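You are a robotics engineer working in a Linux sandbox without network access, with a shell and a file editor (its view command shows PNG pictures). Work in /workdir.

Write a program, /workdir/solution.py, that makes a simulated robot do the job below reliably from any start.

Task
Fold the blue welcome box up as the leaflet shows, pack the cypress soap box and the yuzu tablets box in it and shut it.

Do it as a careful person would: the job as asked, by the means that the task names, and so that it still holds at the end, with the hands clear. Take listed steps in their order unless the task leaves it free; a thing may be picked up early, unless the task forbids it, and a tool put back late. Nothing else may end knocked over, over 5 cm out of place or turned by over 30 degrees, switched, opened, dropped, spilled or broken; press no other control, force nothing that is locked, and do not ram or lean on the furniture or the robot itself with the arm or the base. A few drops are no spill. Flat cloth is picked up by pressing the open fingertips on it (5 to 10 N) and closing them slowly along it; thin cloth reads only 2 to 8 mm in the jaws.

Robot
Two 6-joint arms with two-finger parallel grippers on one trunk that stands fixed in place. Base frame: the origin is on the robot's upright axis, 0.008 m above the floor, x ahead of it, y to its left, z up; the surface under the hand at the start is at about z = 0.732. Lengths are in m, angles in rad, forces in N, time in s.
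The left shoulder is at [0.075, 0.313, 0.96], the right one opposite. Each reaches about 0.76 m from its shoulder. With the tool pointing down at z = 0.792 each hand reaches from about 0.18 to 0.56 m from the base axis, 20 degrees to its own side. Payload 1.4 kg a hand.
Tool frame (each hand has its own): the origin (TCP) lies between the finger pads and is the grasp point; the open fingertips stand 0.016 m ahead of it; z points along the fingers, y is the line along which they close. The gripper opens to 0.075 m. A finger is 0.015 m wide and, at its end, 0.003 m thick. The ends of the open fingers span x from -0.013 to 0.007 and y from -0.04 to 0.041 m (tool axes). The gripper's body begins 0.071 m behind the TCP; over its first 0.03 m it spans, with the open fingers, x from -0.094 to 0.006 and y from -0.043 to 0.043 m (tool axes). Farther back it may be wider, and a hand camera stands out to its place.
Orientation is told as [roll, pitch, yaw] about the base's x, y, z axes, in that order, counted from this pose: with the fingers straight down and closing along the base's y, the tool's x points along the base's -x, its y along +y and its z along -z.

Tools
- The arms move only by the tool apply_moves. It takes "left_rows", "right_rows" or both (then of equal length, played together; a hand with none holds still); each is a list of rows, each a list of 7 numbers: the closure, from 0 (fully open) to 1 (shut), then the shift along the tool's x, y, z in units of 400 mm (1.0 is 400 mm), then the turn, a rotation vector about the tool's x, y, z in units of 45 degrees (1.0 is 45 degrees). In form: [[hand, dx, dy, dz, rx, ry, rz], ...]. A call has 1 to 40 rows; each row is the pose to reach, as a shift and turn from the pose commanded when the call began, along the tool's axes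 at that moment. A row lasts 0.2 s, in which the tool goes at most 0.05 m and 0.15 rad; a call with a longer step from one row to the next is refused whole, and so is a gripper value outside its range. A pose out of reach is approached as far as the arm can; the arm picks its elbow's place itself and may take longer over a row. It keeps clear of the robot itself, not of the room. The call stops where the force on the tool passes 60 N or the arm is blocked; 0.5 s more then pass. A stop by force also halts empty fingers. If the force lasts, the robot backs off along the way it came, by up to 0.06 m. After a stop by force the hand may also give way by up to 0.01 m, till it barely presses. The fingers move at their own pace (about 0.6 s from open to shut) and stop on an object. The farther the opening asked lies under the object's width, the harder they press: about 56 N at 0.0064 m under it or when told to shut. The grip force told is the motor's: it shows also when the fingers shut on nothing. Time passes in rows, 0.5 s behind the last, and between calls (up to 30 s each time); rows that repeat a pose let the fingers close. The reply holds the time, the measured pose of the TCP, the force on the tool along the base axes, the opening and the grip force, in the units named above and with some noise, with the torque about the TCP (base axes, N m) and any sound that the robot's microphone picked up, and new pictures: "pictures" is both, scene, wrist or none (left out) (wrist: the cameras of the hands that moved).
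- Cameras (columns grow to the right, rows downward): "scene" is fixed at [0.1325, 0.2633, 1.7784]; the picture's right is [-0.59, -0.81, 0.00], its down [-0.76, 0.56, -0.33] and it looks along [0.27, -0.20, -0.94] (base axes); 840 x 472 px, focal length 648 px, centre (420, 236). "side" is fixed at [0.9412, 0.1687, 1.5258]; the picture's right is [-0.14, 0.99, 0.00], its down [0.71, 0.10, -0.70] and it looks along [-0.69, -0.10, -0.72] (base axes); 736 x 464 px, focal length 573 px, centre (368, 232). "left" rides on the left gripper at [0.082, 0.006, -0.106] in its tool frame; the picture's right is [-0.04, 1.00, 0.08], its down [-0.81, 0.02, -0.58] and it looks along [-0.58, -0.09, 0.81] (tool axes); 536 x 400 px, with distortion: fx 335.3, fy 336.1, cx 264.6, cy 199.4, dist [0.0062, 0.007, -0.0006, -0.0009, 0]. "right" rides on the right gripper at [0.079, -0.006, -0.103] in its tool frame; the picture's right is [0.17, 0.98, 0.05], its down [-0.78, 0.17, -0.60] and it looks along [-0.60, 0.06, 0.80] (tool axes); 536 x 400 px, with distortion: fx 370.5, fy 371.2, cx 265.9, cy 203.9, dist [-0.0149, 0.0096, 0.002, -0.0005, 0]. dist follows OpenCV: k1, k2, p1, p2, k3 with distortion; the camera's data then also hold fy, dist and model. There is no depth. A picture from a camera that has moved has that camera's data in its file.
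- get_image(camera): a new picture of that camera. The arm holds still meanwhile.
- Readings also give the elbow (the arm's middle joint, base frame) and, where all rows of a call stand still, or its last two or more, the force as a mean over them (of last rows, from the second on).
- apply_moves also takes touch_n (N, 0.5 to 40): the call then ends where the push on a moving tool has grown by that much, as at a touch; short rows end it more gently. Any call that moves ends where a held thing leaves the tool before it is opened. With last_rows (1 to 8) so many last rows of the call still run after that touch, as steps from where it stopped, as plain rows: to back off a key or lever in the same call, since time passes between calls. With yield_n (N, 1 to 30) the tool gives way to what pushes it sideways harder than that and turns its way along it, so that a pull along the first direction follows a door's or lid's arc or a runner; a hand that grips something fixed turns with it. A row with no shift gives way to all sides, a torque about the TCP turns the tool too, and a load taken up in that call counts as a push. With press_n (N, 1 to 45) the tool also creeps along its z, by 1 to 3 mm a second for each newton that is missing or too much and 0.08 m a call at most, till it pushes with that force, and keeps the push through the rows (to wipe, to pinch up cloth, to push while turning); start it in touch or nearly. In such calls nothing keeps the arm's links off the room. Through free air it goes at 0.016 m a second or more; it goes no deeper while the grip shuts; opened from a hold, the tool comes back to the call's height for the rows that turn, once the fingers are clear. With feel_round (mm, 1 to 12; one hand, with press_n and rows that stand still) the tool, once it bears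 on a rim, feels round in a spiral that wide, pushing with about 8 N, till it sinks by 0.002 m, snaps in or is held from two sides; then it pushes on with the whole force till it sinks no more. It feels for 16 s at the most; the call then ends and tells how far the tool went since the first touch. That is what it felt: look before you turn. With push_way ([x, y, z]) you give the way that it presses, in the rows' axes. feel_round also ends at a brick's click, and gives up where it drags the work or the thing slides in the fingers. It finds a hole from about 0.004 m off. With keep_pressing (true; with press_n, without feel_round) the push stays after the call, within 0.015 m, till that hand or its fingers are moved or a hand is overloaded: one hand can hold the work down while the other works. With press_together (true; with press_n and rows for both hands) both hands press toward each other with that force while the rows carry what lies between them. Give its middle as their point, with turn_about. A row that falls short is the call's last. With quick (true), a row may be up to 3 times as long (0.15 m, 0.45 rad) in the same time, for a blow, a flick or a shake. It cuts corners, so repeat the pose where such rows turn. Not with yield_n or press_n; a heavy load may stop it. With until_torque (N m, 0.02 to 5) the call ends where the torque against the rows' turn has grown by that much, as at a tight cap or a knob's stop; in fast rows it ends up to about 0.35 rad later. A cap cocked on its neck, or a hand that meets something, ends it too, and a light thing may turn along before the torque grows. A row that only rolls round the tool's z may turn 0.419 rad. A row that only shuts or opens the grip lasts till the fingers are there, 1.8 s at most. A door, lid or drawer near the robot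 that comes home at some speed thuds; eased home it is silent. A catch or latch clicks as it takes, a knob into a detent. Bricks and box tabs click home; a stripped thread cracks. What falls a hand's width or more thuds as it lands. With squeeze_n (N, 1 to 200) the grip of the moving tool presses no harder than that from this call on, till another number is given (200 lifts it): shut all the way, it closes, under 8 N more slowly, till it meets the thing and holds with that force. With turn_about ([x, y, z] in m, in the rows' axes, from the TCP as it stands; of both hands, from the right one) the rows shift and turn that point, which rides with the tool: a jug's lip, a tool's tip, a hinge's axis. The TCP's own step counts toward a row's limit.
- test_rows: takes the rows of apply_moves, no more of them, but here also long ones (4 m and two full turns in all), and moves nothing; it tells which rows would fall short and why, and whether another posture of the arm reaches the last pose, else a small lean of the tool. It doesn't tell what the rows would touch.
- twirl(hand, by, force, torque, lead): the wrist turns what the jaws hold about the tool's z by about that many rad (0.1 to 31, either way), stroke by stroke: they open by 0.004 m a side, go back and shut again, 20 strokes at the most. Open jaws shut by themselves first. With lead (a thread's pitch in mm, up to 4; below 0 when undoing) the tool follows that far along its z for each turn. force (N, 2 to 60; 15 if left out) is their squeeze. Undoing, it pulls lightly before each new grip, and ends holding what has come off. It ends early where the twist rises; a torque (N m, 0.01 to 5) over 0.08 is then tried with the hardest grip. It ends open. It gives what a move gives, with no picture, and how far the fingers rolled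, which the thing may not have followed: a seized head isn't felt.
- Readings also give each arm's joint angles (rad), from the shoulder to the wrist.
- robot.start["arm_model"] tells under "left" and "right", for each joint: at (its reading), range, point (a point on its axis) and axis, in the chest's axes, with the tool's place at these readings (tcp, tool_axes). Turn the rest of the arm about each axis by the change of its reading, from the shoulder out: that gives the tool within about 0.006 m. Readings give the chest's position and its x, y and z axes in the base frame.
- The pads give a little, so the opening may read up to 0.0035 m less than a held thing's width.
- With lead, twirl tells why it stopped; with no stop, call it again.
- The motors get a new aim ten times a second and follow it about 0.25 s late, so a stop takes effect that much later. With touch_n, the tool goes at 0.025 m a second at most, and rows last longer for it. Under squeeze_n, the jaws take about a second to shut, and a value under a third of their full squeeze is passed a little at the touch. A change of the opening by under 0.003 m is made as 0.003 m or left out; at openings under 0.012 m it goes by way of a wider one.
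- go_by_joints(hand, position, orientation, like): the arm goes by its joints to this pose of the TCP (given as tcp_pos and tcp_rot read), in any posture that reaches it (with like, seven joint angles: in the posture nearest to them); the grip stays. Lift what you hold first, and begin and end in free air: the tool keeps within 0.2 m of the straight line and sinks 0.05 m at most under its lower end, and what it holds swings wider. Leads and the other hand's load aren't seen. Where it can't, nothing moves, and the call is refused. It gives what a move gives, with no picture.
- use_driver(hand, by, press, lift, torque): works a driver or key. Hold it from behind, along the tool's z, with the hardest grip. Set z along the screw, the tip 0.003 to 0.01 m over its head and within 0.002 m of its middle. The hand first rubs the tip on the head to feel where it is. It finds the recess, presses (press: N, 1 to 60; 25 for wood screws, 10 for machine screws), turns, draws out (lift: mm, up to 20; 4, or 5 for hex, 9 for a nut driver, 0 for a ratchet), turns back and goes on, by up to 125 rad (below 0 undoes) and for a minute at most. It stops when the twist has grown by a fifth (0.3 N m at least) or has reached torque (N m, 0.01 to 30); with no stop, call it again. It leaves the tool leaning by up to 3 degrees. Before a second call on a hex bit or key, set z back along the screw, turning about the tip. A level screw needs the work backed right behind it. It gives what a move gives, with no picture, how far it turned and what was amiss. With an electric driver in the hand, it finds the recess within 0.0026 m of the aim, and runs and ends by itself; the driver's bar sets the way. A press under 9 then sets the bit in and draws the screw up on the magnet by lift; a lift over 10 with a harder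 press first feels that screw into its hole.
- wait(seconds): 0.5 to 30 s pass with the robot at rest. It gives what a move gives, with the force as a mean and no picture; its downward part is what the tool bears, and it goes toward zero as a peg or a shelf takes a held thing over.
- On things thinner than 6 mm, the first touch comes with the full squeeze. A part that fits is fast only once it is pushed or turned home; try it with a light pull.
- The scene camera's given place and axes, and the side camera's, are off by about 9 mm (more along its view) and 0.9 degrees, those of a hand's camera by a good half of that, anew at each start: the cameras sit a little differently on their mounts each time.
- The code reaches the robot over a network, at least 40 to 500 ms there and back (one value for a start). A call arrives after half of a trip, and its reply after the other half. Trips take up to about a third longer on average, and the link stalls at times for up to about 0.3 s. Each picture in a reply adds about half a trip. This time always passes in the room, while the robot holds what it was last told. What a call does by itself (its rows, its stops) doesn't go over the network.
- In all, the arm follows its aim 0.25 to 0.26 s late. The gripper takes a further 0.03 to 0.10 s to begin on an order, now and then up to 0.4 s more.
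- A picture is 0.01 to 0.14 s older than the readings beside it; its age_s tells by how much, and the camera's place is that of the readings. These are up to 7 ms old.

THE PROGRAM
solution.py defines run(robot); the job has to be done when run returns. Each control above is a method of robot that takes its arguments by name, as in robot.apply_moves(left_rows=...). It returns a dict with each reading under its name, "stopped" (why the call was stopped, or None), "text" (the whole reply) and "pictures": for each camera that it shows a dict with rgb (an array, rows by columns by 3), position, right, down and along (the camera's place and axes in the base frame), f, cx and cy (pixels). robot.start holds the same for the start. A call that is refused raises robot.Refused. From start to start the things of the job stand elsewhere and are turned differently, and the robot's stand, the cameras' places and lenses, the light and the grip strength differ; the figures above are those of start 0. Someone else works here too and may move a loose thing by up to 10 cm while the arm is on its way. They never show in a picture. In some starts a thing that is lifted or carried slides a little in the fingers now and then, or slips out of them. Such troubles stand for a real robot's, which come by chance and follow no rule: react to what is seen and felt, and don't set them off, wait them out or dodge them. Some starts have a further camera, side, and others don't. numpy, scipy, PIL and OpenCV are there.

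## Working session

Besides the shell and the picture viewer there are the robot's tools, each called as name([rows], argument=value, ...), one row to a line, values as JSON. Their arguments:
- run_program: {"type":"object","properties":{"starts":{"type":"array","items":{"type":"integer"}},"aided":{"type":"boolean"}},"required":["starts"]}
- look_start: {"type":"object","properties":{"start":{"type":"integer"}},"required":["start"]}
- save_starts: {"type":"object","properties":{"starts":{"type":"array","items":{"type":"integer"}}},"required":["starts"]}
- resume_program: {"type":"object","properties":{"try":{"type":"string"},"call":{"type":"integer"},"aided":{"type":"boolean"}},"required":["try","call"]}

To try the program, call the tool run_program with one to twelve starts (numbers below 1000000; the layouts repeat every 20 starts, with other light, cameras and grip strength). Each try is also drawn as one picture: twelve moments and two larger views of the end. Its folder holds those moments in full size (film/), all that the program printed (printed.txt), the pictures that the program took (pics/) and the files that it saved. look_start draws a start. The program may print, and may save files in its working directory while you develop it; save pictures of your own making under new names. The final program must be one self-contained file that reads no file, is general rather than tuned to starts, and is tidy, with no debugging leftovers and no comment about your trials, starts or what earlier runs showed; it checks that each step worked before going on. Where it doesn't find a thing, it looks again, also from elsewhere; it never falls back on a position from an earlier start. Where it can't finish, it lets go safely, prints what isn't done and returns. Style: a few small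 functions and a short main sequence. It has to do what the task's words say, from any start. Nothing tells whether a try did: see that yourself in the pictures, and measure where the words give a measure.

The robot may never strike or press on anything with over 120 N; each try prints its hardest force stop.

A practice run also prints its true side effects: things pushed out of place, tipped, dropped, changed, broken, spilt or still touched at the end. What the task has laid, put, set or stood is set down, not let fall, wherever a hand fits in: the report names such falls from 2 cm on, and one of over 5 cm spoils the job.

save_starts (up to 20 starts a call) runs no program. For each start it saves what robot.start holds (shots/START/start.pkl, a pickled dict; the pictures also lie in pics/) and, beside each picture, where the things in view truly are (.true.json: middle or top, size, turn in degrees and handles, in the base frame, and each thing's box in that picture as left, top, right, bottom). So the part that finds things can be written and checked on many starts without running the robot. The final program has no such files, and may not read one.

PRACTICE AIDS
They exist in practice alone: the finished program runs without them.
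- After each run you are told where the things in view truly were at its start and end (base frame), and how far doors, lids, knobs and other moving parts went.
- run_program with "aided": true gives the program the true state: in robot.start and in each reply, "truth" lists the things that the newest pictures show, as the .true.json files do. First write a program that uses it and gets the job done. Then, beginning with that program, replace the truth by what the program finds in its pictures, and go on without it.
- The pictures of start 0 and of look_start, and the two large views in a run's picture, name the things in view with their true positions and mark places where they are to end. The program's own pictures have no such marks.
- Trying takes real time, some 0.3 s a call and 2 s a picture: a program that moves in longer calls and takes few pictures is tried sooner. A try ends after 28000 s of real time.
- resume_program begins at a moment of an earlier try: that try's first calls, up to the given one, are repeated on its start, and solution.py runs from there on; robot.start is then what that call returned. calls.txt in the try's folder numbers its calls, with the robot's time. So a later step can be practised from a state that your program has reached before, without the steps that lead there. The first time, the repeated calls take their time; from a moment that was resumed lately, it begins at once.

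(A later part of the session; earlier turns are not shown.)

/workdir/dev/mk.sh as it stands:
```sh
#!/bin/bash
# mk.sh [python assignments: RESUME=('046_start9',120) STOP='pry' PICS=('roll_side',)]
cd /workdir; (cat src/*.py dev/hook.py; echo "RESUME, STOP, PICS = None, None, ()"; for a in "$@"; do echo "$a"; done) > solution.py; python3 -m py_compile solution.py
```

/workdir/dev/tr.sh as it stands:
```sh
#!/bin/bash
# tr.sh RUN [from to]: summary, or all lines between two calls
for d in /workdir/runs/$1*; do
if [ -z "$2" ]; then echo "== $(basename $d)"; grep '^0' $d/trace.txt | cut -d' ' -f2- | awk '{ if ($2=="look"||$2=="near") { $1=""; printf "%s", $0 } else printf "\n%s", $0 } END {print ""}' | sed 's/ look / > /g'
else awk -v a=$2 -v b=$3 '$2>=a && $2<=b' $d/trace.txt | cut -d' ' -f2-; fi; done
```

```bash
cd /workdir && cat src/f_items.py src/g_fold.py
```

```text
# ---------------------------------------------------------------- finding the small boxes

LENGTHS, WIDTHS, HEIGHT = range(68, 101, 4), range(44, 57, 4), 17.
Item = namedtuple('Item', 'score place size')


def surfaces(view):
    """A picture's colours on a log scale, how much each pixel looks like wood, and how much like a pale carton."""
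    rgb = view.pic['rgb'].astype(np.float32)
    light = rgb.sum(2) + 30
    wood = np.clip((-view.tint / light - .06) / .04, 0, 1)
    pale = np.clip(5 * light / np.average(light, weights=wood + 1e-6) - 2, 0, 1) * (view.blue < .6)
    return np.log(rgb + 30), wood, pale.astype(np.float32)


def edge_maps(image):
    """How clearly an edge runs across the rows, and across the columns, at each cell of an image."""
    down, right = (norm(cv2.Sobel(cv2.blur(image, size), cv2.CV_32F, *order), axis=2) / 8
                   for size, order in (((3, 1), (0, 1)), ((1, 3), (1, 0))))
    return [np.maximum(a - 2 * b - .01, 0) / (a + .02) for a, b in ((down, right), (right, down))]


def item_scores(view, maps, frame, grid):
    """For each point of a grid, how well a small box along the frame's x fits there, and its best length and width."""
    (colours, wood, pale), camera = maps, inv(frame) @ view.camera
    high, low = (project(view.pic, camera, grid + (0, 0, z)) for z in (HEIGHT, 0))
    inner, outer = (cv2.boxFilter(sample(wood, low), -1, size, normalize=False) for size in ((39, 59), (53, 73)))
    score, sizes = (outer - inner) / (53 * 73 - 39 * 59) * cv2.blur(sample(pale, high), (19, 31)), []
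    edges, toward = [edge_maps(sample(colours, uv)) for uv in (high, low)], camera[:3, 3] - grid
    for axis, spans, side in ((0, LENGTHS, WIDTHS[0]), (1, WIDTHS, LENGTHS[0])):
        top, foot = (uniform_filter1d(m[axis], int(side / CELL) + 1, 1 - axis) for m in edges)
        ahead, behind = (top + .4 * foot * (s * toward[..., axis] > .15 * toward[..., 2]) for s in (1, -1))
        pairs = np.array([np.roll(ahead, -k, axis) * np.roll(behind, k, axis) for k in np.int32(np.divide(spans, 2 * CELL))])
        score *= np.sqrt(np.abs(pairs.max(0)))
        sizes.append(np.take(spans, pairs.argmax(0)))
    return score, np.stack(sizes, -1)


def apart(items):
    """The items, the clearest first, without those that overlap a clearer one."""
    kept = []
    for item in sorted(items, key=lambda i: -i.score):
        if all(gap(item.place, other.place)[0] > 55 for other in kept):
            kept.append(item)
    return kept


def find_items(view, centre, reach):
    """What looks like a small box on the table within reach of a point."""
    steps, maps, found = np.arange(-reach - 70, reach + 70, CELL), surfaces(view), []
    grid = np.stack(np.meshgrid(steps, steps, 0., indexing='ij'), -1)[:, :, 0]
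    for deg in range(0, 180, 4):
        frame = pose(rz(deg), (*centre[:2], TABLE))
        score, sizes = item_scores(view, maps, frame, grid)
        peaks = (score > .12) & (score == cv2.dilate(score, np.ones((25, 25)))) & (norm(grid, axis=2) < reach)
        found += [Item(s, frame @ pose(p=p), size) for s, p, size in zip(score[peaks], grid[peaks], sizes[peaks])]
    return apart(found)


def spot_items(rig, count):
    """That many small boxes outside of the big one, as the scene camera and the hands' cameras see them together."""
    for way in (AWAY, at(-80, 380, 230, yaw=0, width=OPEN), at(-100, 260, 230, yaw=-30, width=OPEN)):
        rig.park(way)
        scene, seen = rig.view('scene'), []
        for hand in HANDS:
            seen += [item for view in (scene, rig.view(hand)) for item in find_items(view, (450, 280 * SIDE[hand]), 350)
                     if item.place[1, 3] * SIDE[hand] > 0 and gap(item.place, rig.place)[0] > 80]
        items = apart(item._replace(score=sum(i.score for i in seen if gap(i.place, item.place)[0] < 15)) for item in seen)
        if len(items) >= count and items[count - 1].score > .4:
            return items[:count]
    raise Trouble('a small box is not to be seen')


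# ---------------------------------------------------------------- folding the tray

CORNER = (6.5, 0, 0)  # the fingertip's edge on the camera's side
SLANT = dict(out=25, spot=CORNER)


def cos(deg):
    return np.cos(np.radians(deg))


def sin(deg):
    return np.sin(np.radians(deg))


def on(panel, folds, *point):
    """Where a point of a panel lies at these folds, and the panel's normal."""
    m = panel_poses(folds)[panel]
    return carry(m, point), m[:3, 2]


def attempt(rig, action, *args):
    """Carries an action out and leaves both hands parked; tells whether it ran to its end."""
    try:
        action(rig, *args)
        rig.park()
        return True
    except Trouble:
        rig.retreat()
        return False


def tipping(rig):
    """While the back wall is low, the box may rest on its lid as well as on its floor."""
    return [{'back': deg, 'floor': tipped * deg} for deg in range(0, 46, 3) for tipped in (0, 1)
            if rig.folds['back'] < 45] + [{'floor': 0}]


def crease(rig, name, good, least, action, *args):
    """Repeats an action till the fold stays at a good angle; it has to keep the least one."""
    for _ in range(3):
        if rig.folds[name] >= good:
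            return
        if rig.folds['right outer'] < 20:
            square(rig)
        attempt(rig, action, *args)
        rig.look(tipping(rig), angles(name, int(rig.folds[name]) - 9, 114))
    if rig.folds[name] < least:
        raise Trouble(f'the {name} flap stays at only {rig.folds[name]:.0f} degrees')


def slide(rig):
    """Slides the box by its two side flaps."""
    flat = rig.folds['back'] < 8
    hands = pose(rz(flat * to_vec(rig.place[:3, :3].T)[2] / 2), (60 * flat, 0, 0))
    touch = at(0, 125 if flat else 135, CARD, out=38, width=50, spot=CORNER)
    above, press = [shifted(touch, 0, 30, 90), shifted(touch, 0, 0, 12)], pushing(touch, 0, 0, -4)
    rig.frame = rig.place @ hands
    rig.go('left', above, above)
    rig.go('left', press, press, step=6)
    goal = pose(p=(rig.goal, 0, TABLE))
    rig.frame = between(rig.place, goal, 1 + 6 / (np.dot(gap(rig.place, goal), (1, 2)))) @ hands
    rig.go('left', press, press, step=10)
    rig.go('left', above[::-1], above[::-1], step=15)


def square(rig):
    """Brings the box to where it is to be worked on."""
    for _ in range(4):
        if rig.in_place():
            return
        attempt(rig, slide)
        rig.look(tipping(rig))
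    raise Trouble('the box does not slide into place')


def hold(rig, hand, way):
    """Presses the box on the table."""
    touch = pushing(way, 0, 0, 0)
    rig.go(hand, [shifted(touch, 0, 50, 110), shifted(touch, 0, 0, 11)])
    rig.go(hand, [touch, way], step=6)


def let_go(rig, hand):
    rig.go(hand, [shifted(rig.here(hand), *shift) for shift in ((0, 0, 0), (0, 0, 15), (0, 50, 110))], step=25)


def flap_hold(drag=0.):
    return at(0, 170, CARD, out=40, width=OPEN, spot=CORNER, push=(drag, 0, -30))


def pry(rig, hand, x, y):
    """Starts a crease: one finger pins the floor at x, y while the other grips the flap's cut edge and levers it up."""
    def way(tilt, z, span=OPEN, force=0.):
        way = at(x, y, z, back=np.sign(x) * tilt, spot=(0, -np.sign(x) * span / 2, 0), push=(0, 0, -force))
        return opened(way, OPEN if span == OPEN else 20)

    level = -np.degrees(CARD / OPEN)
    rig.go(hand, [way(level, 110), way(level, 12)])
    rig.go(hand, [way(level, CARD), way(level, CARD, OPEN, 36)], step=4)
    rig.go(hand, way(level, CARD, 71, 36), hold=4, squeeze_n=22)
    rig.go(hand, [way(tilt, CARD, 71 - tilt ** 2 / 450, 36) for tilt in range(5, 36, 5)], hold=10)
    rig.go(hand, [way(15, CARD, 69, 12), *[way(15, CARD, OPEN, 2)] * 3, way(15, CARD), way(15, 40), way(0, 110)])


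def fold_back(rig, hand):
    """Swings the back wall over, with a finger under the lid's wing."""
    def way(deg, force=0.):
        reach, drop = np.interp(deg, (20, 90, 130, 170), (146, 145, 132, 130)), np.interp(deg, (90, 130), (15, 0))
        return at(51.5 + reach * cos(deg), 98, reach * sin(deg) - drop, out=50, push=(-force * sin(deg), 0, force * cos(deg)))

    hold(rig, OTHER[hand], flap_hold())
    rig.go(hand, [at(*p, out=50) for p in ((30, 210, 140), (170, 180, 110), (202, 165, 20), (202, 98, 20))])
    rig.go(hand, [way(deg, 1.5) for deg in range(22, 143, 8)], hold=25)
    rig.go(hand, [way(deg) for deg in range(142, 65, -10)] + [at(120, 210, 140, out=50), PARK])
    let_go(rig, OTHER[hand])


def fold_front(rig, hand):
    """Swings the front wall over, with a finger under its edge."""
    def way(deg, force=0.):
        return at(-54 - 58 * cos(deg), -50, 58 * sin(deg) - np.interp(deg, (15, 45), (12, 9)), **SLANT,
                  back=np.interp(deg, (30, 90), (18, 0)), push=(force, 0, force * cos(deg) / 2))

    hold(rig, OTHER[hand], flap_hold())
    rig.go(hand, [shifted(way(15), *shift) for shift in ((0, 120, 120), (-6, 0, 50), (-6, 0, 0))])
    rig.go(hand, [way(deg, 3) for deg in range(15, 96, 8)], flap_hold(-3), step=5)
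    rig.go(hand, at(-32, -50, 48, **SLANT, push=(4, 0, 0)), step=5)
    press_home(rig, hand, -1)


def wall_way(s, deg, force=0.):
    """A fingertip on the outside of the back wall (s = 1) or of the front wall."""
    return at(s * (51.5 + 46 * cos(deg) + 3 * sin(deg)), 25 if s > 0 else -50, 1.5 + 46 * sin(deg) - 1.5 * cos(deg), **SLANT,
              push=(-s * force * sin(deg), 0, force * cos(deg)))


def to_wall(s, y=25):
    behind, before = ((20, 215, 150), (150, 200, 120), (150, 130, 45), (150, y, 45)), ((-95, 0, 110), (-95, -50, 45))
    return [at(*p, **SLANT) for p in (behind if s > 0 else before)]


def press_home(rig, hand, s):
    """Presses a wall that leans inward till its crease has set, and takes both hands away."""
    rig.go(hand, [wall_way(s, 135, 3), wall_way(s, 140, 12), wall_way(s, 148, 34)], flap_hold(4 * s), hold=30)
    back = [wall_way(s, deg) for deg in range(135, 110 if s > 0 else 70, -10)]
    rig.go(hand, [wall_way(s, 135, 3), *back, *to_wall(s)[::-1], PARK], flap_hold())
    let_go(rig, OTHER[hand])


def press_wall(rig, hand, s):
    hold(rig, OTHER[hand], flap_hold())
    rig.go(hand, to_wall(s))
    rig.go(hand, [wall_way(s, deg, 3) for deg in range(115 if s > 0 else 75, 136, 10)], flap_hold(3 * s))
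    press_home(rig, hand, s)


def raise_walls(rig):
    crease(rig, 'back', 13, 9, pry, 'left', 36, 104)
    rig.goal = min(rig.goal + 45, HOME[0, 3])
    crease(rig, 'front', 13, 9, pry, 'right', -38, 45)
    crease(rig, 'back', 60, 50, fold_back, 'left')
    rig.goal = HOME[0, 3]
    crease(rig, 'front', 55, 55, fold_front, 'left')
    crease(rig, 'front', 82, 74, press_wall, 'left', -1)
    crease(rig, 'back', 82, 74, press_wall, 'left', 1)


def fold_ear(rig, hand, wall):
    """Swings an ear in from below, while the other hand's open jaws hold the floor and keep the walls upright."""
    def way(deg, force=0.):
        point, normal = on(f'left {wall} ear', {wall: rig.folds[wall], f'left {wall} ear': deg}, s * 68, 126, -3)
        return at(*point, yaw=80, out=22, back=np.interp(deg, (0, 150), (25, 30 if s > 0 else -15)),
                  push=force * normal if deg < 90 else (0, -force, 0))

    s = 1 if wall == 'back' else -1
    hold(rig, OTHER[hand], at(4, 42, CARD, out=35, back=13, width=54, spot=CORNER, push=(0, 0, -24)))
    rig.go(hand, [shifted(way(-35), 0, 80, 100), shifted(way(-35), 0, 35, 20), way(-35)])
    rig.go(hand, [way(deg, 2) for deg in (*range(-15, 136, 15), 152)], hold=20)
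    rig.go(hand, [way(deg) for deg in (130, 110, 90, 70)] + [shifted(way(70), 0, 70, 60), PARK])
    let_go(rig, OTHER[hand])


def fold_ears(rig):
    for hand in HANDS:
        for wall in ('back', 'front'):
            crease(rig, f'{hand} {wall} ear', 75, 62, fold_ear, hand, wall)


def grip_front(rig, hand, grip=at(-53, 45, 25, out=30)):
    """Takes the front wall between the jaws, sets it upright and, if need be, the box straight."""
    wide = opened(shifted(grip, 1.5 - 45 * cos(rig.folds['front']), 0, 0), 30)
    rig.go(hand, [shifted(wide, 0, 50, 90), wide])
    rig.go(hand, opened(wide, 0), hold=3, squeeze_n=30)
    rig.go(hand, grip)
    if not rig.in_place():
        rig.frame = rig.place = HOME
        rig.go(hand, grip, step=10)
    rig.go(hand, pushing(grip, 0, 0, -10))
    rig.folds['front'] = 90.
    rig.look(hands=[OTHER[hand]])


def free_front(rig, hand):
    wide = opened(shifted(rig.here(hand), -5, 0, 0), 20)
    rig.go(hand, rig.here(hand), hold=2)
    rig.go(hand, [wide] * 3 + [shifted(wide, 0, 20, 25), shifted(wide, -30, 140, 70), PARK], squeeze_n=200)


def lift_way(deg, force=0.):
    """A finger's flank under the edge of the side flap."""
    point, normal = on('left outer', {'left outer': deg}, -30, 214.6, -1.5)
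    width = np.interp(deg, (35, 85), (0, 68))
    return at(*point, yaw=0, lean=18, out=min(45, 100 - deg), width=width, spot=(6.5, -5.5 - width / 2, -22),
              push=force * (normal + (deg < 55) * rx(90) @ normal))


def roll_way(deg, width=68.):
    """One fingertip on the inner wall as it turns over the upright outer wall, which stands between the jaws."""
    top = min(88, .85 * deg)
    point, normal = on('left inner', {'left outer': 90, 'left top': top, 'left inner': deg - top}, -30, 196, -2)
    return at(*point, yaw=0, lean=18, out=np.interp(deg, (0, 60), (10, 0)), width=width, spot=(6.5, -width / 2, 0),
              push=2.5 * normal)


def astride(y, z, width, force=0.):
    """The jaws astride a side wall, with the outer finger at y."""
    return at(-28, y - width / 2, z, yaw=0, lean=18, width=width, spot=CORNER, push=(0, 0, -force))


def turn_side_over(rig, hand):
    """Gets a finger under a side flap, while the other hand lifts the box, and turns the flap up and over."""
    grip = rig.here(OTHER[hand])
    rig.go(hand, [shifted(lift_way(11), 0, 40, z) for z in (80, 0)], shifted(grip, 0, 0, 30))
    rig.go(hand, lift_way(11))
    rig.go(hand, [lift_way(15, 1), lift_way(25, 1)], [grip, pushing(grip, 0, 0, -14)])
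    rig.go(hand, [lift_way(deg, 1) for deg in (35, 45, 55, 65, 75, 85, 90)])
    rig.go(hand, [roll_way(deg) for deg in range(15, 91, 15)])
    rig.go(hand, [roll_way(105), roll_way(120)])
    rig.go(hand, [roll_way(deg, width) for deg, width in np.linspace((120, 62), (135, 37), 5)])


def roll_side(rig, hand):
    """Rolls a side flap over the ears, pinches it and draws it down, so that its tab finds the slot."""
    grip_front(rig, OTHER[hand])
    if rig.folds['back'] < 85:
        rig.go(hand, to_wall(1, 50) + [at(75, 50, 45, **SLANT)])
        rig.go(hand, to_wall(1, 50)[::-1] + [PARK])
        rig.look(angles('back', 72, 96), hands=[hand])
    if rig.folds[hand + ' top'] + rig.folds[hand + ' inner'] < 70:
        turn_side_over(rig, hand)
    else:
        rig.go(hand, [astride(150, 130, 60), astride(140, 80, 60)])
        rig.go(hand, [astride(140, 58, 60, 2), astride(114, 48, 52, 2), roll_way(122, 46), roll_way(135, 37)], step=6)
    rig.go(hand, [astride(96, 20, 31, 3), astride(96, 10, 31, 4)], hold=3)
    rig.go(hand, opened(astride(96, 11, 12), 0), hold=8, squeeze_n=50)
    rig.go(hand, opened(astride(96, 5, 12, 30), 0), step=2, hold=8, squeeze_n=12)
    rig.go(hand, opened(astride(96, 5, 12), 0))
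    rig.go(hand, [*[astride(105, 6, 30)] * 3, astride(105, 90, 30), at(-40, 200, 130, yaw=0), PARK], squeeze_n=200)
    free_front(rig, OTHER[hand])


def seat(rig, hand):
    """Presses a rolled side down, so that its tab clicks home."""
    top = at(-10, 89, 61, back=15)
    above = [shifted(top, -20, 60, 50), shifted(top, 0, 0, 35), shifted(top, 0, 0, 9)]
    rig.go(hand, above)
    rig.go(hand, pushing(top, 0, 0, -18), step=6, hold=3)
    rig.go(hand, [top, *above[::-1]])


def roll_sides(rig):
    sprung = [(outer, *rest) for outer in range(0, 71, 5) for rest in ((0, 0), (35, 5), (55, 30), (55, 60))]
    for hand in ('right', 'left'):
        names = [f'{hand} {part}' for part in ('outer', 'top', 'inner')]
        rig.heard, seated = '', rig.folds[names[0]] > 82
        for _ in range(6):
            if not seated:
                action = seat if rig.folds[names[0]] > 82 else roll_side
                attempt(rig, action, hand)
                rig.look([dict(zip(names, state)) for state in [(90, 90, 90)] + sprung])
                seated = action == seat and rig.folds[names[0]] > 82 and 'click' in rig.heard
        if not seated:
            raise Trouble(f'the tab of the {hand} side has not clicked home')
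```

```bash
cd /workdir && cat src/h_pack.py src/i_shut.py src/z_main.py
```

```text
# ---------------------------------------------------------------- handling the small boxes

def nearer_hand(item):
    return 'left' if item.place[1, 3] > 0 else 'right'


def best_grasp(rig, hand, item):
    """Makes the item's frame that of the next moves; gives the yaw and the leans that reach it best."""
    def ease(grasp):
        room = min(8, *(rig.room(hand, at(0, 0, z, **grasp)) for z in (5, 60)))
        return room - abs(grasp['lean'] - 12) / 10 - abs(grasp['out']) / 3 - at(0, 0, 0, **grasp)[0][:3, 0] @ forward

    rig.frame = item.place
    forward = rig.own(hand, np.eye(4))[:3, 0]
    return max((dict(yaw=yaw, lean=lean, out=out) for yaw in (0, 180) for lean in (0, 12, 22, 32)
                for out in (0, -8, 8, -16, 16)), key=ease)


def take(rig, hand, item):
    """Grips a small box across its width, looking at it twice on the way down; gives the hand's lean."""
    bearing = np.degrees(np.arctan2(item.place[1, 3] - 313 * SIDE[hand], item.place[0, 3] - 75))
    rig.frame = pose(rz(bearing), item.place[:3, 3])
    way = at(-45, 0, 130, yaw=0, width=OPEN)
    for reach in (120, 25):
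        rig.go(hand, way, hold=1)
        found = find_items(rig.view(hand), item.place[:3, 3], reach)
        if not found:
            raise Trouble('a small box is no longer where it was')
        item = found[0]
        grasp = best_grasp(rig, hand, item)
        way = at(0, 0, 60, width=OPEN, **grasp)
    rig.go(hand, [way, at(0, 0, 5, width=OPEN, **grasp)], step=15)
    rig.go(hand, at(0, 0, 5, **grasp), hold=6, squeeze_n=12)
    carry_to(rig, hand, at(0, 0, 20, **grasp))
    return grasp['lean']


def carry_to(rig, hand, way, step=25.):
    rig.go(hand, way, step=step)
    if not 35 < rig.arms[hand].width < 60:
        raise Trouble('a small box is not in the jaws')


def set_down(rig, hand, way):
    """Lowers what the hand holds till it rests, and lets it go."""
    carry_to(rig, hand, [shifted(way, 0, 0, 12), way], step=12)
    rig.go(hand, pushing(way, 0, 0, -2), hold=1)
    loose = opened(way, rig.arms[hand].width + 7)
    rig.go(hand, [loose] * 4 + [shifted(loose, 0, 0, 90)], step=20, squeeze_n=200)


def flat_goal(rig):
    """Where the flat blank is to lie: as near to HOME as the leaflet, which stands somewhere behind it, surely allows."""
    ways = np.array([rz(deg)[:, 0] for deg in range(-22, 23, 2)]).T
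    behind = np.maximum((np.vstack(outlines(rig.place, {})) @ ways).max(0), 530)
    room = (behind - (np.vstack(outlines(np.eye(4), {})) @ ways).max(0)) / ways[0]
    return min(HOME[0, 3], room.min())


def work_area(rig, x):
    """How far each cell of MAP is from where the blank and the hands will pass."""
    free = np.ones(MAP.shape[:2], np.uint8)
    for s in np.linspace(0, 1, 12):
        for p in outlines(between(rig.place, pose(p=(x, 0, TABLE)), s), {}):
            cv2.fillConvexPoly(free, cells(p), 0)
    for near, far, side in ((x - 110, 480, 200), (x - 55, 435, 215), (325, 375, 260), (x, min(x + 45, 380) + 261, 135)):
        cv2.fillConvexPoly(free, cells(np.array([(near, -side, 0), (near, side, 0), (far, side, 0), (far, -side, 0)])), 0)
    return CELL * cv2.distanceTransform(free, cv2.DIST_L2, 5)


def in_the_way(item, area):
    points = [(a * item.size[0], b * item.size[1], 0) for a in (-.5, 0, .5) for b in (-.5, .5)]
    columns, rows = cells(carry(item.place, points)).T
    return area[rows, columns].min() < 12


def free_spot(rig, item, area):
    """The nearest place on the bare table that is clear of the work area and easy to reach."""
    view = rig.view('scene')
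    colours = cv2.blur(view.from_above(surfaces(view)[0], TABLE), (3, 3))
    distance = norm(MAP[..., :2] - item.place[:2, 3], axis=2)
    change = colours - np.median(colours[(distance > 60) & (distance < 90) & (area > 0)], 0)
    steep = cv2.morphologyEx(colours, cv2.MORPH_GRADIENT, np.ones((3, 3))).max(2)
    bare = (np.ptp(change, axis=2) < .2) & (np.abs(change.mean(2)) < .4) & (steep < .1)
    room = CELL * cv2.distanceTransform(np.uint8(bare | (distance < 55)), cv2.DIST_L2, 5)
    _, patches = cv2.connectedComponents(np.uint8(room > 12))
    reach = norm(MAP[..., :2] - (75, 313 * SIDE[nearer_hand(item)]), axis=2)
    good = (patches == patches.flat[distance.argmin()]) & (room > 55) & (area > 55) & (reach > 250) & (reach < 490)
    if not good.any():
        raise Trouble('there is no free place for a small box that is in the way')
    return pose(p=MAP[good][distance[good].argmin()] + (0, 0, TABLE))


def set_aside(rig, item, area):
    hand, spot = nearer_hand(item), free_spot(rig, item, area)
    lean = take(rig, hand, item)
    rig.frame = spot
    carry_to(rig, hand, at(0, 0, 20, yaw=0, lean=lean))
    set_down(rig, hand, at(0, 0, 5, yaw=0, lean=lean))


def make_room(rig):
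    """Sets the small boxes aside where they are in the way."""
    rig.goal = flat_goal(rig)
    for _ in range(7):
        area = work_area(rig, rig.goal)
        items = [item for item in spot_items(rig, 2) if in_the_way(item, area)]
        if not items:
            rig.park()
            rig.look()
            return
        attempt(rig, set_aside, items[0], area)
    raise Trouble('a small box stays in the way')


def put_in(rig, item, level):
    """Lays a small box in the middle of the tray, on so many others."""
    hand = nearer_hand(item)
    lean = take(rig, hand, item)
    rig.frame = rig.place
    carry_to(rig, hand, [at(40, 290, 30, yaw=-20, lean=lean), at(-8, 190, 30, lean=lean)])
    carry_to(rig, hand, [at(-8, y, 85, lean=lean) for y in (180, 0)])
    set_down(rig, hand, at(-3, 0, CARD + 5 + level * HEIGHT, lean=lean))
    rig.go(hand, shifted(rig.here(hand), -15, 150, 20))


def pack(rig):
    packed = 0
    for _ in range(8):
        item = min(spot_items(rig, 2 - packed), key=lambda i: i.size[0])
        packed += attempt(rig, put_in, item, packed)
        rig.look()
        if packed == 2:
            return
    raise Trouble('a small box could not be put in')


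# ---------------------------------------------------------------- shutting

TRAY = {'back': 89}


def riding(panel, folds, way):
    """A waypoint that is given over the flat blank, carried along with a panel."""
    m = panel_poses({**TRAY, **folds})[panel]
    return m @ way[0], np.r_[way[1][0], m[:3, :3] @ way[1][1:]]


def fold_wing(rig, hand):
    """Sweeps a wing round with one finger and pinches it toward the lid, which the other finger backs."""
    def way(deg, force=0.):
        point, normal = on('left wing', {**TRAY, 'left wing': deg}, 163, np.interp(deg, (60, 130), (125, 120)), -2.5)
        width = np.interp(deg, (90, 135), (60, 55.5 - point[0]))
        return at(*point, out=60, width=width, spot=(-5, -width / 2, 0), push=force * normal)

    grip_front(rig, OTHER[hand])
    rig.go(hand, [shifted(way(-25), -30, 90, 30), shifted(way(-25), 0, 40, 15), way(-25)])
    for arc in ((0, 15, 30, 45), (60, 75, 90), (105, 120, 135)):
        rig.go(hand, [way(deg, np.interp(deg, (45, 105, 120, 135), (5, 3, 3, 2))) for deg in arc])
    rig.go(hand, [way(150, 1), way(165)], hold=20)
    rig.go(hand, [way(deg) for deg in (145, 130, 115, 100, 80)])
    rig.go(hand, [shifted(way(80), 0, 60, 20), PARK])
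    free_front(rig, OTHER[hand])


def fold_tuck(rig, hand):
    """Takes the tuck flap by its faces and turns it over."""
    def way(deg, lid=0., reach=22., width=0.):
        return riding('tuck', {'tuck': deg, 'lid': lid}, at(209 + reach, 30, 0, out=20, back=-90, width=width))

    now = rig.folds['tuck'], rig.folds['lid']
    rig.go(hand, [shifted(way(*now, 40, 50), 0, 120, 10), way(*now, 40, 50), way(*now, 22, 50)])
    rig.go(hand, way(*now, 22, 16), hold=2)
    rig.go(hand, way(*now), hold=3, squeeze_n=30)
    rig.go(hand, [way(deg, -deg / 7.5) for deg in np.linspace(now[0] + 10, 95, 8)], hold=20)
    rig.go(hand, [way(deg, (58 - deg) / 2.9) for deg in np.linspace(95, 58, 4)], hold=1)
    rig.go(hand, [way(58, 0, 22, 30)] * 3 + [way(58, 0, 70, 30), way(20, 0, 70, 30)], squeeze_n=200)


def ridge_way(lid, tuck, slack=0., down=0., ahead=0., reach=36.):
    """The open jaws astride the fold between the lid and the tuck flap, with a fingertip on each."""
    near = on('tuck', {'tuck': tuck}, 209 + reach, 25, -CARD / 2)[0] - (0, 0, CARD / 2)
    tilt = np.interp(lid, (0, 25), (np.interp(tuck, (60, 110), (-5, 5)), 30))
    width = (near[2] + CARD / 2) / cos(tilt) + slack
    return riding('lid', {'lid': lid},
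                  at(*near, out=20, back=-89 - tilt, width=width, spot=(6.5, -width / 2, 0), push=(ahead, 0, -down)))


def follow(rig, hand, ways, drag):
    """Goes through waypoints, pushing along the way the harder the more the hand trails; gives that push."""
    for last, way in zip(ways, ways[1:]):
        along = (way[0] - last[0])[:3, 3] / gap(way[0], last[0])[0]
        rig.go(hand, pushing(way, *way[1][1:] + drag * along))
        drag = np.clip(drag + .2 * (way[0] - rig.own(hand, rig.arms[hand].tip()))[:3, 3] @ along, 0, 9)
    return drag


def lid_way(deg, width, tilt, force=0.):
    point, normal = on('lid', {**TRAY, 'lid': deg}, 175.5, 25, -2)
    return at(*point, out=20, back=tilt, width=width, spot=(6.5, width / 2, 0), push=force * normal)


def close_lid(rig, hand):
    """Brings the lid down with the tuck flap bent in, so that it passes behind the front wall."""
    def ridge(*degs):
        return [ridge_way(deg, np.interp(deg, (28, 48), (105, 123)), down=np.interp(deg, (0, 28, 60), (5, 4, 2.5)))
                for deg in degs]

    grip_front(rig, OTHER[hand], at(-53, 48, 44, out=50))
    if rig.folds['tuck'] < 40:
        fold_tuck(rig, hand)
    else:
        rig.go(hand, shifted(ridge_way(0, 30, 35), 0, 120, 30))
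    rig.go(hand, ridge_way(0, 30, 35, reach=40))
    rig.go(hand, [ridge_way(0, deg, 12, 5, 1) for deg in (60, 75, 90)] + ridge(4))
    drag = follow(rig, hand, ridge(4, 12, 20, 28), .5)
    free_front(rig, OTHER[hand])
    follow(rig, hand, ridge(28, 38, 48, 56, 63, 68), drag / 2)
    rig.go(hand, [lid_way(71, 46, 18, 3), lid_way(74, 65, 5, 3)])
    rig.go(hand, [lid_way(82, 65, 0, 4), lid_way(90, 65, 0, 5)])
    rig.go(hand, lid_way(90, 65, 0, 12), hold=30)
    rig.go(hand, [shifted(lid_way(90, 65, 0), 0, 0, z) for z in (0, 15)], step=4)
    rig.go(hand, shifted(lid_way(90, 65, 0), 0, 0, 100))


def shut(rig):
    for hand in HANDS:
        crease(rig, hand + ' wing', 86, 78, fold_wing, hand)
    attempt(rig, close_lid, 'right')
    rig.look([{'lid': lid, 'tuck': tuck} for lid in range(0, 91, 6) for tuck in (0, 50, 70, 90)])
    if rig.folds['lid'] < 86:
        raise Trouble(f"the lid stands open by {90 - rig.folds['lid']:.0f} degrees")


# ---------------------------------------------------------------- the job

STEPS = [('finding the box', calibrate), ('making room', make_room), ('raising the front and back walls', raise_walls),
         ('folding the ears in', fold_ears), ('rolling the side walls', roll_sides), ('packing', pack),
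         ('shutting the lid', shut)]


def run(robot):
    rig = Rig(robot)
    for n, (_, step) in enumerate(STEPS):
        try:
            step(rig)
        except (Trouble, robot.Refused) as trouble:
            print(f"Stopped, since {trouble}. Not done: {', '.join(name for name, _ in STEPS[n:])}.")
            with suppress(Trouble, robot.Refused):
                rig.retreat()
            return
    print('The box is folded, packed and shut.')
```

```bash
cd /workdir && dev/tr.sh 049 | head -30; nproc; free -g | head -2; cat dev/ed.py dev/pre.py | head -80
```

```text
== 049_start9

187 roll_side right > 383,-4,0 e1,0,1 front90+1 back78-1 lfe82+2 lbe83+2 rfe87+0 rbe83-0 > 382,-4,0 e0,0,1 back88-0 > 377,11,-2 e0,1,0 rbe89-6 ro90+0 rt79-1 ri100+2
213 seat right
215 ! seat+5 heard: click > 378,10,-1 e1,0,1 ro90+1 rt91-13 ri88+14
220 roll_side left > 382,10,-2 e1,0,0 > 366,-12,1 e0,-1,0 lfe88-5 lo50+37 lt55+34 li60+30
242 seat left > 368,-12,1 e1,-1,1 lo50+40 lt51+38 li60+29 rt91-16
249 FAILED the tab of the left side has not clicked home
2
               total        used        free      shared  buff/cache   available
Mem:               3           0           3           0           0           3
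import re
def sub(f,*pairs):
    p=f'/workdir/src/{f}.py' if '/' not in f else f; s=open(p).read()
    for a,b in pairs:
        assert s.count(a)==1,(a,s.count(a)); s=s.replace(a,b)
    open(p,'w').write(s)
def fn(f,name,new):
    p=f'/workdir/src/{f}.py'; s=open(p).read()
    m=re.search(r'^( *)def '+name+r'\([^\n]*\n(?:\1 [^\n]*\n|\n(?=\1 ))*',s,re.M)
    open(p,'w').write(s[:m.start()]+new.lstrip('\n')+(s[m.end():] if new else s[m.end():].lstrip('\n')))
import json,glob,pickle,time,sys,os
os.environ.setdefault('OMP_NUM_THREADS','1'); os.environ.setdefault('OPENBLAS_NUM_THREADS','1')
for _f in sorted(glob.glob('/workdir/src/*.py')): exec(compile(open(_f).read(),_f,'exec'))
np.set_printoptions(precision=1,suppress=True,linewidth=200)
def shot(k):
    T={}
    for f in glob.glob(f'/workdir/shots/{k}/pics/*.true.json'):
        d=json.load(open(f)); d=d if isinstance(d,list) else d.get('things',d)
        for t in d: T[t['name']]=t
    return pickle.load(open(f'/workdir/shots/{k}/start.pkl','rb')),T
def tplace(T):
    b=T['blue welcome box']; return pose(rz(b['yaw']+90),1000*np.array(b['centre'])-[0,0,1.5])
def xyw(m): return np.r_[m[:2,3],to_vec(m[:3,:3])[2]]
def short(k): return ''.join(w[0] for w in k.split()) if ' ' in k else k
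def ints(v): return ','.join(str(int(round(x))) for x in v)
def grid(O,n,path='/workdir/v/m.png'):
    O=list(O)
    while len(O)%n: O.append(O[0]*0)
    cv2.imwrite(path,np.vstack([np.hstack(O[i:i+n]) for i in range(0,len(O),n)]))
def overlay(v,place,folds,size=(480,400),box=None,reach=3,text=''):
    cam=inv(place)@v.camera; which,uv,n=v.borders(cam,folds); w2,uv2,_=v.edges(cam,folds,reach)
    if box is None:
        allp=uv if len(uv)>10 else np.array([(0,0),v.blue.shape[::-1]]); lo,hi=allp.min(0)-12,allp.max(0)+12
    else: lo,hi=np.array(box[:2]),np.array(box[2:])
    s=min(np.array(size)/(hi-lo)); M=np.array([[s,0,-s*lo[0]],[0,s,-s*lo[1]]])
    im=cv2.warpAffine((255*(v.pic['rgb'][...,::-1]/255.)**.65).astype(np.uint8),M,size,flags=cv2.INTER_CUBIC)
    for p in uv: cv2.circle(im,tuple(np.round((p-lo)*s).astype(int).tolist()),1,(0,0,255),-1)
    for p in uv2: cv2.circle(im,tuple(np.round((p-lo)*s).astype(int).tolist()),1,(0,255,0),-1)
    cv2.putText(im,text,(3,14),0,.5,(0,255,255),1)
    return im
def load(run): return pickle.load(open((glob.glob(f'/workdir/runs/{run}') or sorted(glob.glob(f'/workdir/runs/{run}*')))[0]+'/log.pkl','rb'))
def looks(run):
    L=load(run)['log']
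    for i,e in enumerate(L):
        if e['kind']=='look': yield e,[View(p['pic'],p['camera']) for p in L[i-1-len(e['hands']):i]]
```

```bash
cd /workdir && dev/tr.sh 049 187 245
```

```text
187 roll_side right
188 grip_front+3 || l -66,44,29 e0,-1,4
189 grip_front+4 front=89|box -13,-3,-1| l -63,42,30 e3,-3,5 w2
190 grip_front+5 |box -4,-4,-1| l -54,42,29 e-1,-3,4 w2
191 grip_front+9 |box -4,-4,-1| l -54,42,27 e-1,-3,2 w2
193   look 383,-4,0 e1,0,1 front90+1 back78-1 lfe82+2 lbe83+2 rfe87+0 rbe83-0
194 roll_side+7 floor=2 front=92 back=93 lid=4|| r 77,42,47 e2,-2,-1
195 roll_side+8 floor=0 front=90 back=88 lid=1|| r -104,225,175 e1,0,0
197   look 382,-4,0 e0,0,1 back88-0
198 roll_side+11 floor=11 front=80 back=85|box -2,5,0| l -52,48,53 e-3,0,-2 w2 r -15,243,8 e2,-1,2
199 roll_side+12 |box -2,5,0| r -17,205,5 e0,2,-1
200 roll_side+13 floor=0 front=90 ro=13 rt=8 ri=7|box 0,5,0| l -52,51,27 e-2,3,2 w2 r -15,195,34 e2,1,0
201 roll_side+14 rfe=89 rbe=88 ro=82|box 0,5,0| r -16,131,98 e1,1,0
202 roll_side+15 rbe=90 ro=90 rt=76 ri=12|box 0,5,0| r -19,80,65 e5,-3,0
203 roll_side+16 rt=92 ri=22|box 0,5,0| r -18,83,47 e5,-3,2
204 roll_side+17 ro=88 rt=97 ri=38|box 0,4,0| r -19,79,39 e5,2,2
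205 roll_side+18 ri=61|box 0,4,0| r -21,77,4 e1,-3,-2
206 roll_side+19 ro=90 rt=73 ri=107|box 0,4,0| r -20,87,5 e2,-3,-1 w9
207 roll_side+20 rt=79 ri=101|box 0,4,0| r -103,224,174 e2,-1,-1
208 free_front+2 |box 1,3,0| l -51,47,29 e-1,-1,4 w2
209 free_front+3 |box -5,14,-2| l -106,224,175 e-1,-1,0
210 park+2 |box -5,14,-2| l -104,223,176 e1,-2,1 r -104,225,175 e1,0,0
213   look 377,11,-2 e0,1,0 rbe89-6 ro90+0 rt79-1 ri100+2
213 seat right
214 seat+4 || r -10,89,72 e0,0,2
215 ! seat+5 heard: click
215 seat+5 back=88 rt=91 ri=88|| r -15,90,58 e-5,1,-3
216 seat+6 || r -30,149,111 e0,0,0
217 park+2 || l -104,224,176 e1,-1,1 r -103,224,172 e2,-1,-3
220   look 378,10,-1 e1,0,1 ro90+1 rt91-13 ri88+14
220 roll_side left
221 grip_front+3 || r -50,44,27 e2,-1,2
222 grip_front+4 |box 3,0,-1| r -49,44,26 e2,-1,1 w2
223 grip_front+5 |box 3,0,-1| r -49,44,27 e4,-1,2 w2
224 grip_front+9 |box 3,0,-1| r -51,44,25 e2,-1,0 w2
226   look 382,10,-2 e1,0,0 
227 roll_side+11 |box -6,-2,0| l -17,242,5 e0,-1,-1 r -56,47,51 e0,1,-4 w2
228 roll_side+12 |box -5,-4,0| l -15,203,6 e2,0,0
229 roll_side+13 lo=15 lt=9 li=8|box -5,-2,-1| l -14,194,33 e3,0,-1 r -58,47,24 e-1,2,-1 w2
230 roll_side+14 lfe=89 lbe=89 lo=85 lt=7 li=6|box -5,-2,-1| l -16,130,99 e1,0,1
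231 roll_side+15 lo=90 lt=72 li=13|box -5,-2,-1| l -20,82,67 e4,-1,2
232 roll_side+16 lt=99|box -5,-2,-1| l -20,84,47 e4,-2,3
233 roll_side+17 li=31|box -4,0,0| l -20,79,39 e4,2,3
234 roll_side+18 li=60|box -4,0,0| l -21,80,8 e0,0,2
235 roll_side+19 lt=69 li=111|box -4,0,0| l -21,90,8 e1,0,2 w8
236 roll_side+20 lid=-1 lbe=85 lo=51 li=60|box -4,0,0| l -105,225,175 e0,0,0
237 free_front+2 |box -4,0,0| r -56,44,26 e1,-2,1 w2
238 free_front+3 lt=55|box -15,-22,3| r -106,224,173 e-1,-1,-2
239 park+2 |box -15,-22,3| l -107,225,174 e-2,0,-1 r -104,225,173 e1,0,-2
242   look 366,-12,1 e0,-1,0 lfe88-5 lo50+37 lt55+34 li60+30
242 seat left
243 seat+4 || l -12,87,72 e-2,-2,2
244 seat+5 lt=50 li=71|| l -18,89,58 e-8,0,-3
245 seat+6 li=60|| l -29,151,110 e1,2,-1
```

```bash
cd /workdir && dev/mk.sh "RESUME=('049',220)"
```

```text
(no output)
```

resume_program(try="049_start9", call=220, aided=true)

```text
start 9: the program ran to its end; ended at 746 s after 145 calls; force stops 0; side effects: none; picture: runs/051_start9/film.png
truly, at the start (base frame, m): blue welcome box middle [0.345, 0.054, 0.749], turned -93.0 degrees; cypress soap box middle [0.515, -0.247, 0.757], turned 140.0 degrees; blue welcome box inside top [0.349, 0.054, 0.751], turned -93.0 degrees; yuzu tablets box middle [0.573, 0.34, 0.756], turned 129.0 degrees; blue welcome box left inner wall middle [0.356, 0.24, 0.749], turned to -0.0 degrees (shut 90.0, open 0.0); blue welcome box right inner wall middle [0.334, -0.132, 0.749], turned to -0.0 degrees (shut 90.0, open 0.0); blue welcome box left wall top middle [0.354, 0.208, 0.749], turned to -0.0 degrees (shut 90.0, open 0.0); blue welcome box right wall top middle [0.336, -0.101, 0.749], turned to -0.0 degrees (shut 90.0, open 0.0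); blue welcome box left front ear middle [0.273, 0.171, 0.749], turned to -0.0 degrees (shut 90.0, open 0.0); blue welcome box left outer wall middle [0.352, 0.176, 0.749], turned to -0.0 degrees (shut 90.0, open 0.0); blue welcome box right outer wall middle [0.338, -0.068, 0.749], turned to -0.0 degrees (shut 90.0, open 0.0); blue welcome box right front ear middle [0.26, -0.054, 0.749], turned to -0.0 degrees (shut 90.0, open 0.0); blue welcome box right back ear middle [0.418, -0.063, 0.749], turned to 0.0 degrees (shut 90.0, open 0.0); blue welcome box left back ear middle [0.431, 0.161, 0.749], turned to 0.0 degrees (shut 90.0, open 0.0)
truly, at the end (base frame, m): blue welcome box middle [0.389, 0.017, 0.749], turned -93.0 degrees; cypress soap box middle [0.4, 0.035, 0.76], turned -95.0 degrees; yuzu tablets box middle [0.384, 0.024, 0.778], turned 88.0 degrees; blue welcome box left lid wing middle [0.39, 0.099, 0.82], turned to 91.0 degrees (shut 90.0, open 0.0); blue welcome box left wall top middle [0.393, 0.107, 0.807], turned to 91.1 degrees (shut 90.0, open 0.0); blue welcome box left front ear middle [0.364, 0.109, 0.776], turned to 89.4 degrees (shut 90.0, open 0.0); blue welcome box right lid wing middle [0.382, -0.064, 0.82], turned to 90.4 degrees (shut 90.0, open 0.0); blue welcome box right wall top middle [0.385, -0.073, 0.807], turned to 90.9 degrees (shut 90.0, open 0.0); blue welcome box tuck flap middle [0.333, 0.02, 0.864], turned to 40.1 degrees (shut 90.0, open 0.0); blue welcome box left outer wall middle [0.393, 0.111, 0.778], turned to 89.5 degrees (shut 90.0, open 0.0); blue welcome box left inner wall middle [0.393, 0.103, 0.779], turned to 88.2 degrees (shut 90.0, open 0.0); blue welcome box right outer wall middle [0.384, -0.076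, 0.778], turned to 89.5 degrees (shut 90.0, open 0.0); blue welcome box right inner wall middle [0.385, -0.069, 0.779], turned to 88.4 degrees (shut 90.0, open 0.0); blue welcome box left back ear middle [0.421, 0.106, 0.776], turned to 89.5 degrees (shut 90.0, open 0.0); blue welcome box lid middle [0.399, 0.017, 0.837], turned to 52.9 degrees (shut 90.0, open 0.0); blue welcome box front wall middle [0.338, 0.02, 0.778], turned to 90.7 degrees (shut 90.0, open 0.0)
truly, parts that move: blue welcome box left inner wall turns from 90 (shut) to 0 (open) degrees: -0 at the start, -0 to 110.5 on the way, 88.2 at the end; blue welcome box right inner wall turns from 90 (shut) to 0 (open) degrees: -0 at the start, -0 to 106.8 on the way, 88.4 at the end; blue welcome box left wall top turns from 90 (shut) to 0 (open) degrees: -0 at the start, -0 to 98.8 on the way, 91.1 at the end; blue welcome box right wall top turns from 90 (shut) to 0 (open) degrees: -0 at the start, -0 to 97.8 on the way, 90.9 at the end; blue welcome box left front ear turns from 90 (shut) to 0 (open) degrees: -0 at the start, -0 to 90 on the way, 89.4 at the end; blue welcome box left outer wall turns from 90 (shut) to 0 (open) degrees: -0 at the start, -0 to 90.4 on the way, 89.5 at the end; blue welcome box right outer wall turns from 90 (shut) to 0 (open) degrees: -0 at the start, -0 to 90.2 on the way, 89.5 at the end; blue welcome box right front ear turns from 90 (shut) to 0 (open) degrees: -0 at the start, -0 to 89.7 on the way, 89.4 at the end
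FAILED the lid stands open by 25 degrees 522 s
```

```bash
cd /workdir && dev/tr.sh 051; dev/tr.sh 051 232 240
```

```text
== 051_start9

220 roll_side left > 381,10,-2 e0,0,0 front90+1 back89-0 lfe82+2 lbe83+1 rfe89-6 rbe89-5 ro90-0 rt91-13 ri88+14
236 ! roll_side+14 heard: click > 367,-10,0 e0,-1,0 lfe89-7 lbe89-7 lo90+0 lt88+1 li91-2
244 seat left > 370,-10,0 e1,0,0 lo90+2 lt91-2 li88+1
255   spot 1.06@507,-249 e-1,-1,1 | 1.04@571,336 e2,2,0
255 put_in 0 near 0.64@508,-248 e-1,-3,1 near 0.21@510,-251 e-4,-2,1
265 ! set_down+2 the right forearm leant on something, up to 8 N
266 ! set_down+3 the right forearm leant on something, up to 7 N
267 ! set_down+5 the right forearm leant on something, up to 7 N
269   c 14,16,-92 z3 t0 y 193,347,128 z0 t0 > 381,-11,0 e0,-1,0
276   spot 1.18@571,336 e2,2,0
276 put_in 1 near 0.65@583,341 e-1,-10,4 near 0.40@583,333 e-8,-5,0
287 ! set_down+3 the left forearm leant on something, up to 5 N
288 ! set_down+5 the left forearm leant on something, up to 5 N
290   c 14,16,-92 z3 t0 y -4,3,92 z22 t0 > 384,-13,0 e1,0,1 rt91-16
293 fold_wing left > 387,-13,0 e2,0,1 rt91-16 > 380,-27,1 e-1,0,0 lw91+1 rt91-18
312 fold_wing right > 377,-3,0 e0,1,1 rt91-20 > 370,16,-3 e0,1,1 rw90+2 rt91-21
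332 close_lid right > 369,16,-3 e-1,1,0 rt91-22
362   c 10,19,-92 z3 t0 y -5,7,91 z22 t0 > 375,17,-3 e-9,0,1 front91-9 back91-8 lid53+12 tuck40+49 rt91-22
365 FAILED the lid stands open by 25 degrees
232 turn_side_over+8 lt=98|box -4,-3,-1| l -19,85,48 e4,-2,3
233 turn_side_over+9 lo=88 li=33|box -4,-1,0| l -20,80,39 e4,3,3
234 roll_side+12 lo=90 li=59|box -4,-1,0| l -23,80,10 e-1,-1,-2
235 roll_side+13 lt=70 li=110|box -3,0,0| l -22,90,10 e0,0,-3 w8
236 ! roll_side+14 heard: click
236 roll_side+14 lt=88 li=92|box -3,0,0| l -29,92,-1 e-7,2,-8 w9
237 roll_side+15 |box -3,0,0| l -22,90,8 e0,0,1 w9
238 roll_side+16 lid=-1|box -3,0,0| l -106,224,173 e-1,-1,-2
239 free_front+2 |box -3,1,0| r -55,43,26 e1,-2,1 w2
240 free_front+3 |box -14,-19,2| r -104,225,173 e1,0,-2
```

```bash
cd /workdir && dev/tr.sh 051 255 290; dev/tr.sh 051 332 365
```

```text
255   spot 1.06@507,-249 e-1,-1,1 | 1.04@571,336 e2,2,0
255 put_in 0
256 take+6 || r -46,0,132 e-1,0,2
257   near 0.64@508,-248 e-1,-3,1
258 take+6 || r 0,1,62 e0,1,2
259   near 0.21@510,-251 e-4,-2,1
260 take+13 || r -1,3,8 e-1,3,3
261 take+14 || r 1,0,5 e1,0,0 w48
262 take+15 || r 4,-2,12 e4,-2,-8 w48
263 put_in+5 || r -9,192,29 e-1,2,-1 w48
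264 put_in+6 || r -8,1,83 e0,1,-2 w48
265 ! set_down+2 the right forearm leant on something, up to 8 N
265 set_down+2 floor=5 lid=1|box 4,4,2| r 18,-22,30 e21,-22,22 w48
266 ! set_down+3 the right forearm leant on something, up to 7 N
266 set_down+3 |box 4,4,2| r 18,-22,30 e21,-22,22 w48
267 ! set_down+5 the right forearm leant on something, up to 7 N
267 set_down+5 floor=0 lid=-1|box 11,0,0| r -3,1,93 e0,1,-5
268 put_in+8 |box 11,0,0| r -15,151,116 e3,1,-2
269 park+2 |box 11,0,0| l -108,225,172 e-3,0,-3 r -105,224,174 e0,-1,-1
269   c 14,16,-92 z3 t0 y 193,347,128 z0 t0
272   look 381,-11,0 e0,-1,0 
273 park+2 || l -182,528,208 e-2,-2,-2 r -180,528,211 e0,-2,1
276   spot 1.18@571,336 e2,2,0
276 put_in 1
277 take+6 || l -38,3,131 e7,3,1
278   near 0.65@583,341 e-1,-10,4
279 take+6 || l 0,1,60 e0,1,0
280   near 0.40@583,333 e-8,-5,0
281 take+13 || l 1,0,7 e1,0,2
282 take+14 || l 1,1,5 e1,1,0 w47
283 take+15 || l 3,3,13 e3,3,-7 w47
284 put_in+5 || l -8,192,27 e0,2,-3 w47
285 put_in+6 || l -8,1,84 e0,1,-1 w47
286 set_down+2 |box 0,-3,-1| l 4,-9,36 e7,-9,11 w47
287 ! set_down+3 the left forearm leant on something, up to 5 N
287 set_down+3 |box 0,-3,-1| l 7,-12,34 e10,-12,9 w47
288 ! set_down+5 the left forearm leant on something, up to 5 N
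288 set_down+5 |box 3,-2,-1| l -5,1,113 e-2,1,-2
289 put_in+8 |box 3,-2,-1| l -19,151,137 e-1,1,2
290 park+2 |box 3,-2,-1| l -104,224,173 e1,-1,-2 r -107,226,174 e-2,1,-1
290   c 14,16,-92 z3 t0 y -4,3,92 z22 t0
332   look 370,16,-3 e0,1,1 rw90+2 rt91-21
332 close_lid right
333 grip_front+3 || l -52,50,47 e0,2,3
334 grip_front+4 || l -53,51,45 e-1,3,1 w3
335 grip_front+5 || l -53,50,45 e0,2,1 w3
336 grip_front+9 || l -54,51,42 e-1,3,-2 w3
338   look 369,16,-3 e-1,1,0 rt91-22
339 fold_tuck+6 || r 59,30,176 e0,0,-4
340 fold_tuck+7 || r 59,30,175 e0,0,-5
341 fold_tuck+8 tuck=-4|| r 60,31,177 e1,1,-3 w2
342 fold_tuck+9 back=87 lid=-6 tuck=90|| r 55,31,162 e1,1,2 w2
343 fold_tuck+10 back=90 lid=1 tuck=57|| r 37,33,170 e1,3,-1 w2
344 fold_tuck+11 tuck=51|| r 32,29,225 e0,-1,0
345 close_lid+11 || r 64,19,200 e0,0,1
346 close_lid+12 lid=3 tuck=61|| r 57,21,169 e25,2,19
347 follow+4 lid=8 tuck=69|| r 43,20,164 e23,1,20
348 follow+4 || r 41,18,164 e31,-1,28
349 follow+4 || r 40,18,165 e39,-1,38
350 free_front+2 || l -51,50,45 e0,2,1 w3
351 free_front+3 back=91 lid=48 tuck=61|box -1,5,-3| l -105,225,174 e0,0,-1
352 follow+4 lid=58|box 20,1,2| r -7,20,110 e0,1,-3
353 follow+4 lid=67 tuck=60|box 22,2,2| r -10,20,99 e1,1,-1
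354 follow+4 lid=74 tuck=57|box 22,2,2| r -16,19,89 e0,0,-2
355 follow+4 lid=79|box 22,2,2| r -18,19,81 e1,0,-1
356 follow+4 lid=82|box 23,2,2| r -19,19,78 e2,0,2
357 close_lid+16 lid=77 tuck=51|box 20,2,1| r -44,19,77 e-1,0,-3
358 close_lid+17 lid=86 tuck=44|box 20,2,1| r -45,19,66 e1,1,1
359 close_lid+18 tuck=37|box 20,2,1| r -46,19,64 e0,0,-1
360 close_lid+19 lid=79 tuck=40|box 20,3,1| r -44,18,78 e2,-1,-2
361 close_lid+20 lid=53|box 15,2,-1| r -43,18,161 e3,-1,-4
362 park+2 |box 15,2,-1| l -105,226,174 e0,1,-1 r -103,222,176 e2,-3,1
362   c 10,19,-92 z3 t0 y -5,7,91 z22 t0
365   look 375,17,-3 e-9,0,1 front91-9 back91-8 lid53+12 tuck40+49 rt91-22
365 FAILED the lid stands open by 25 degrees
```

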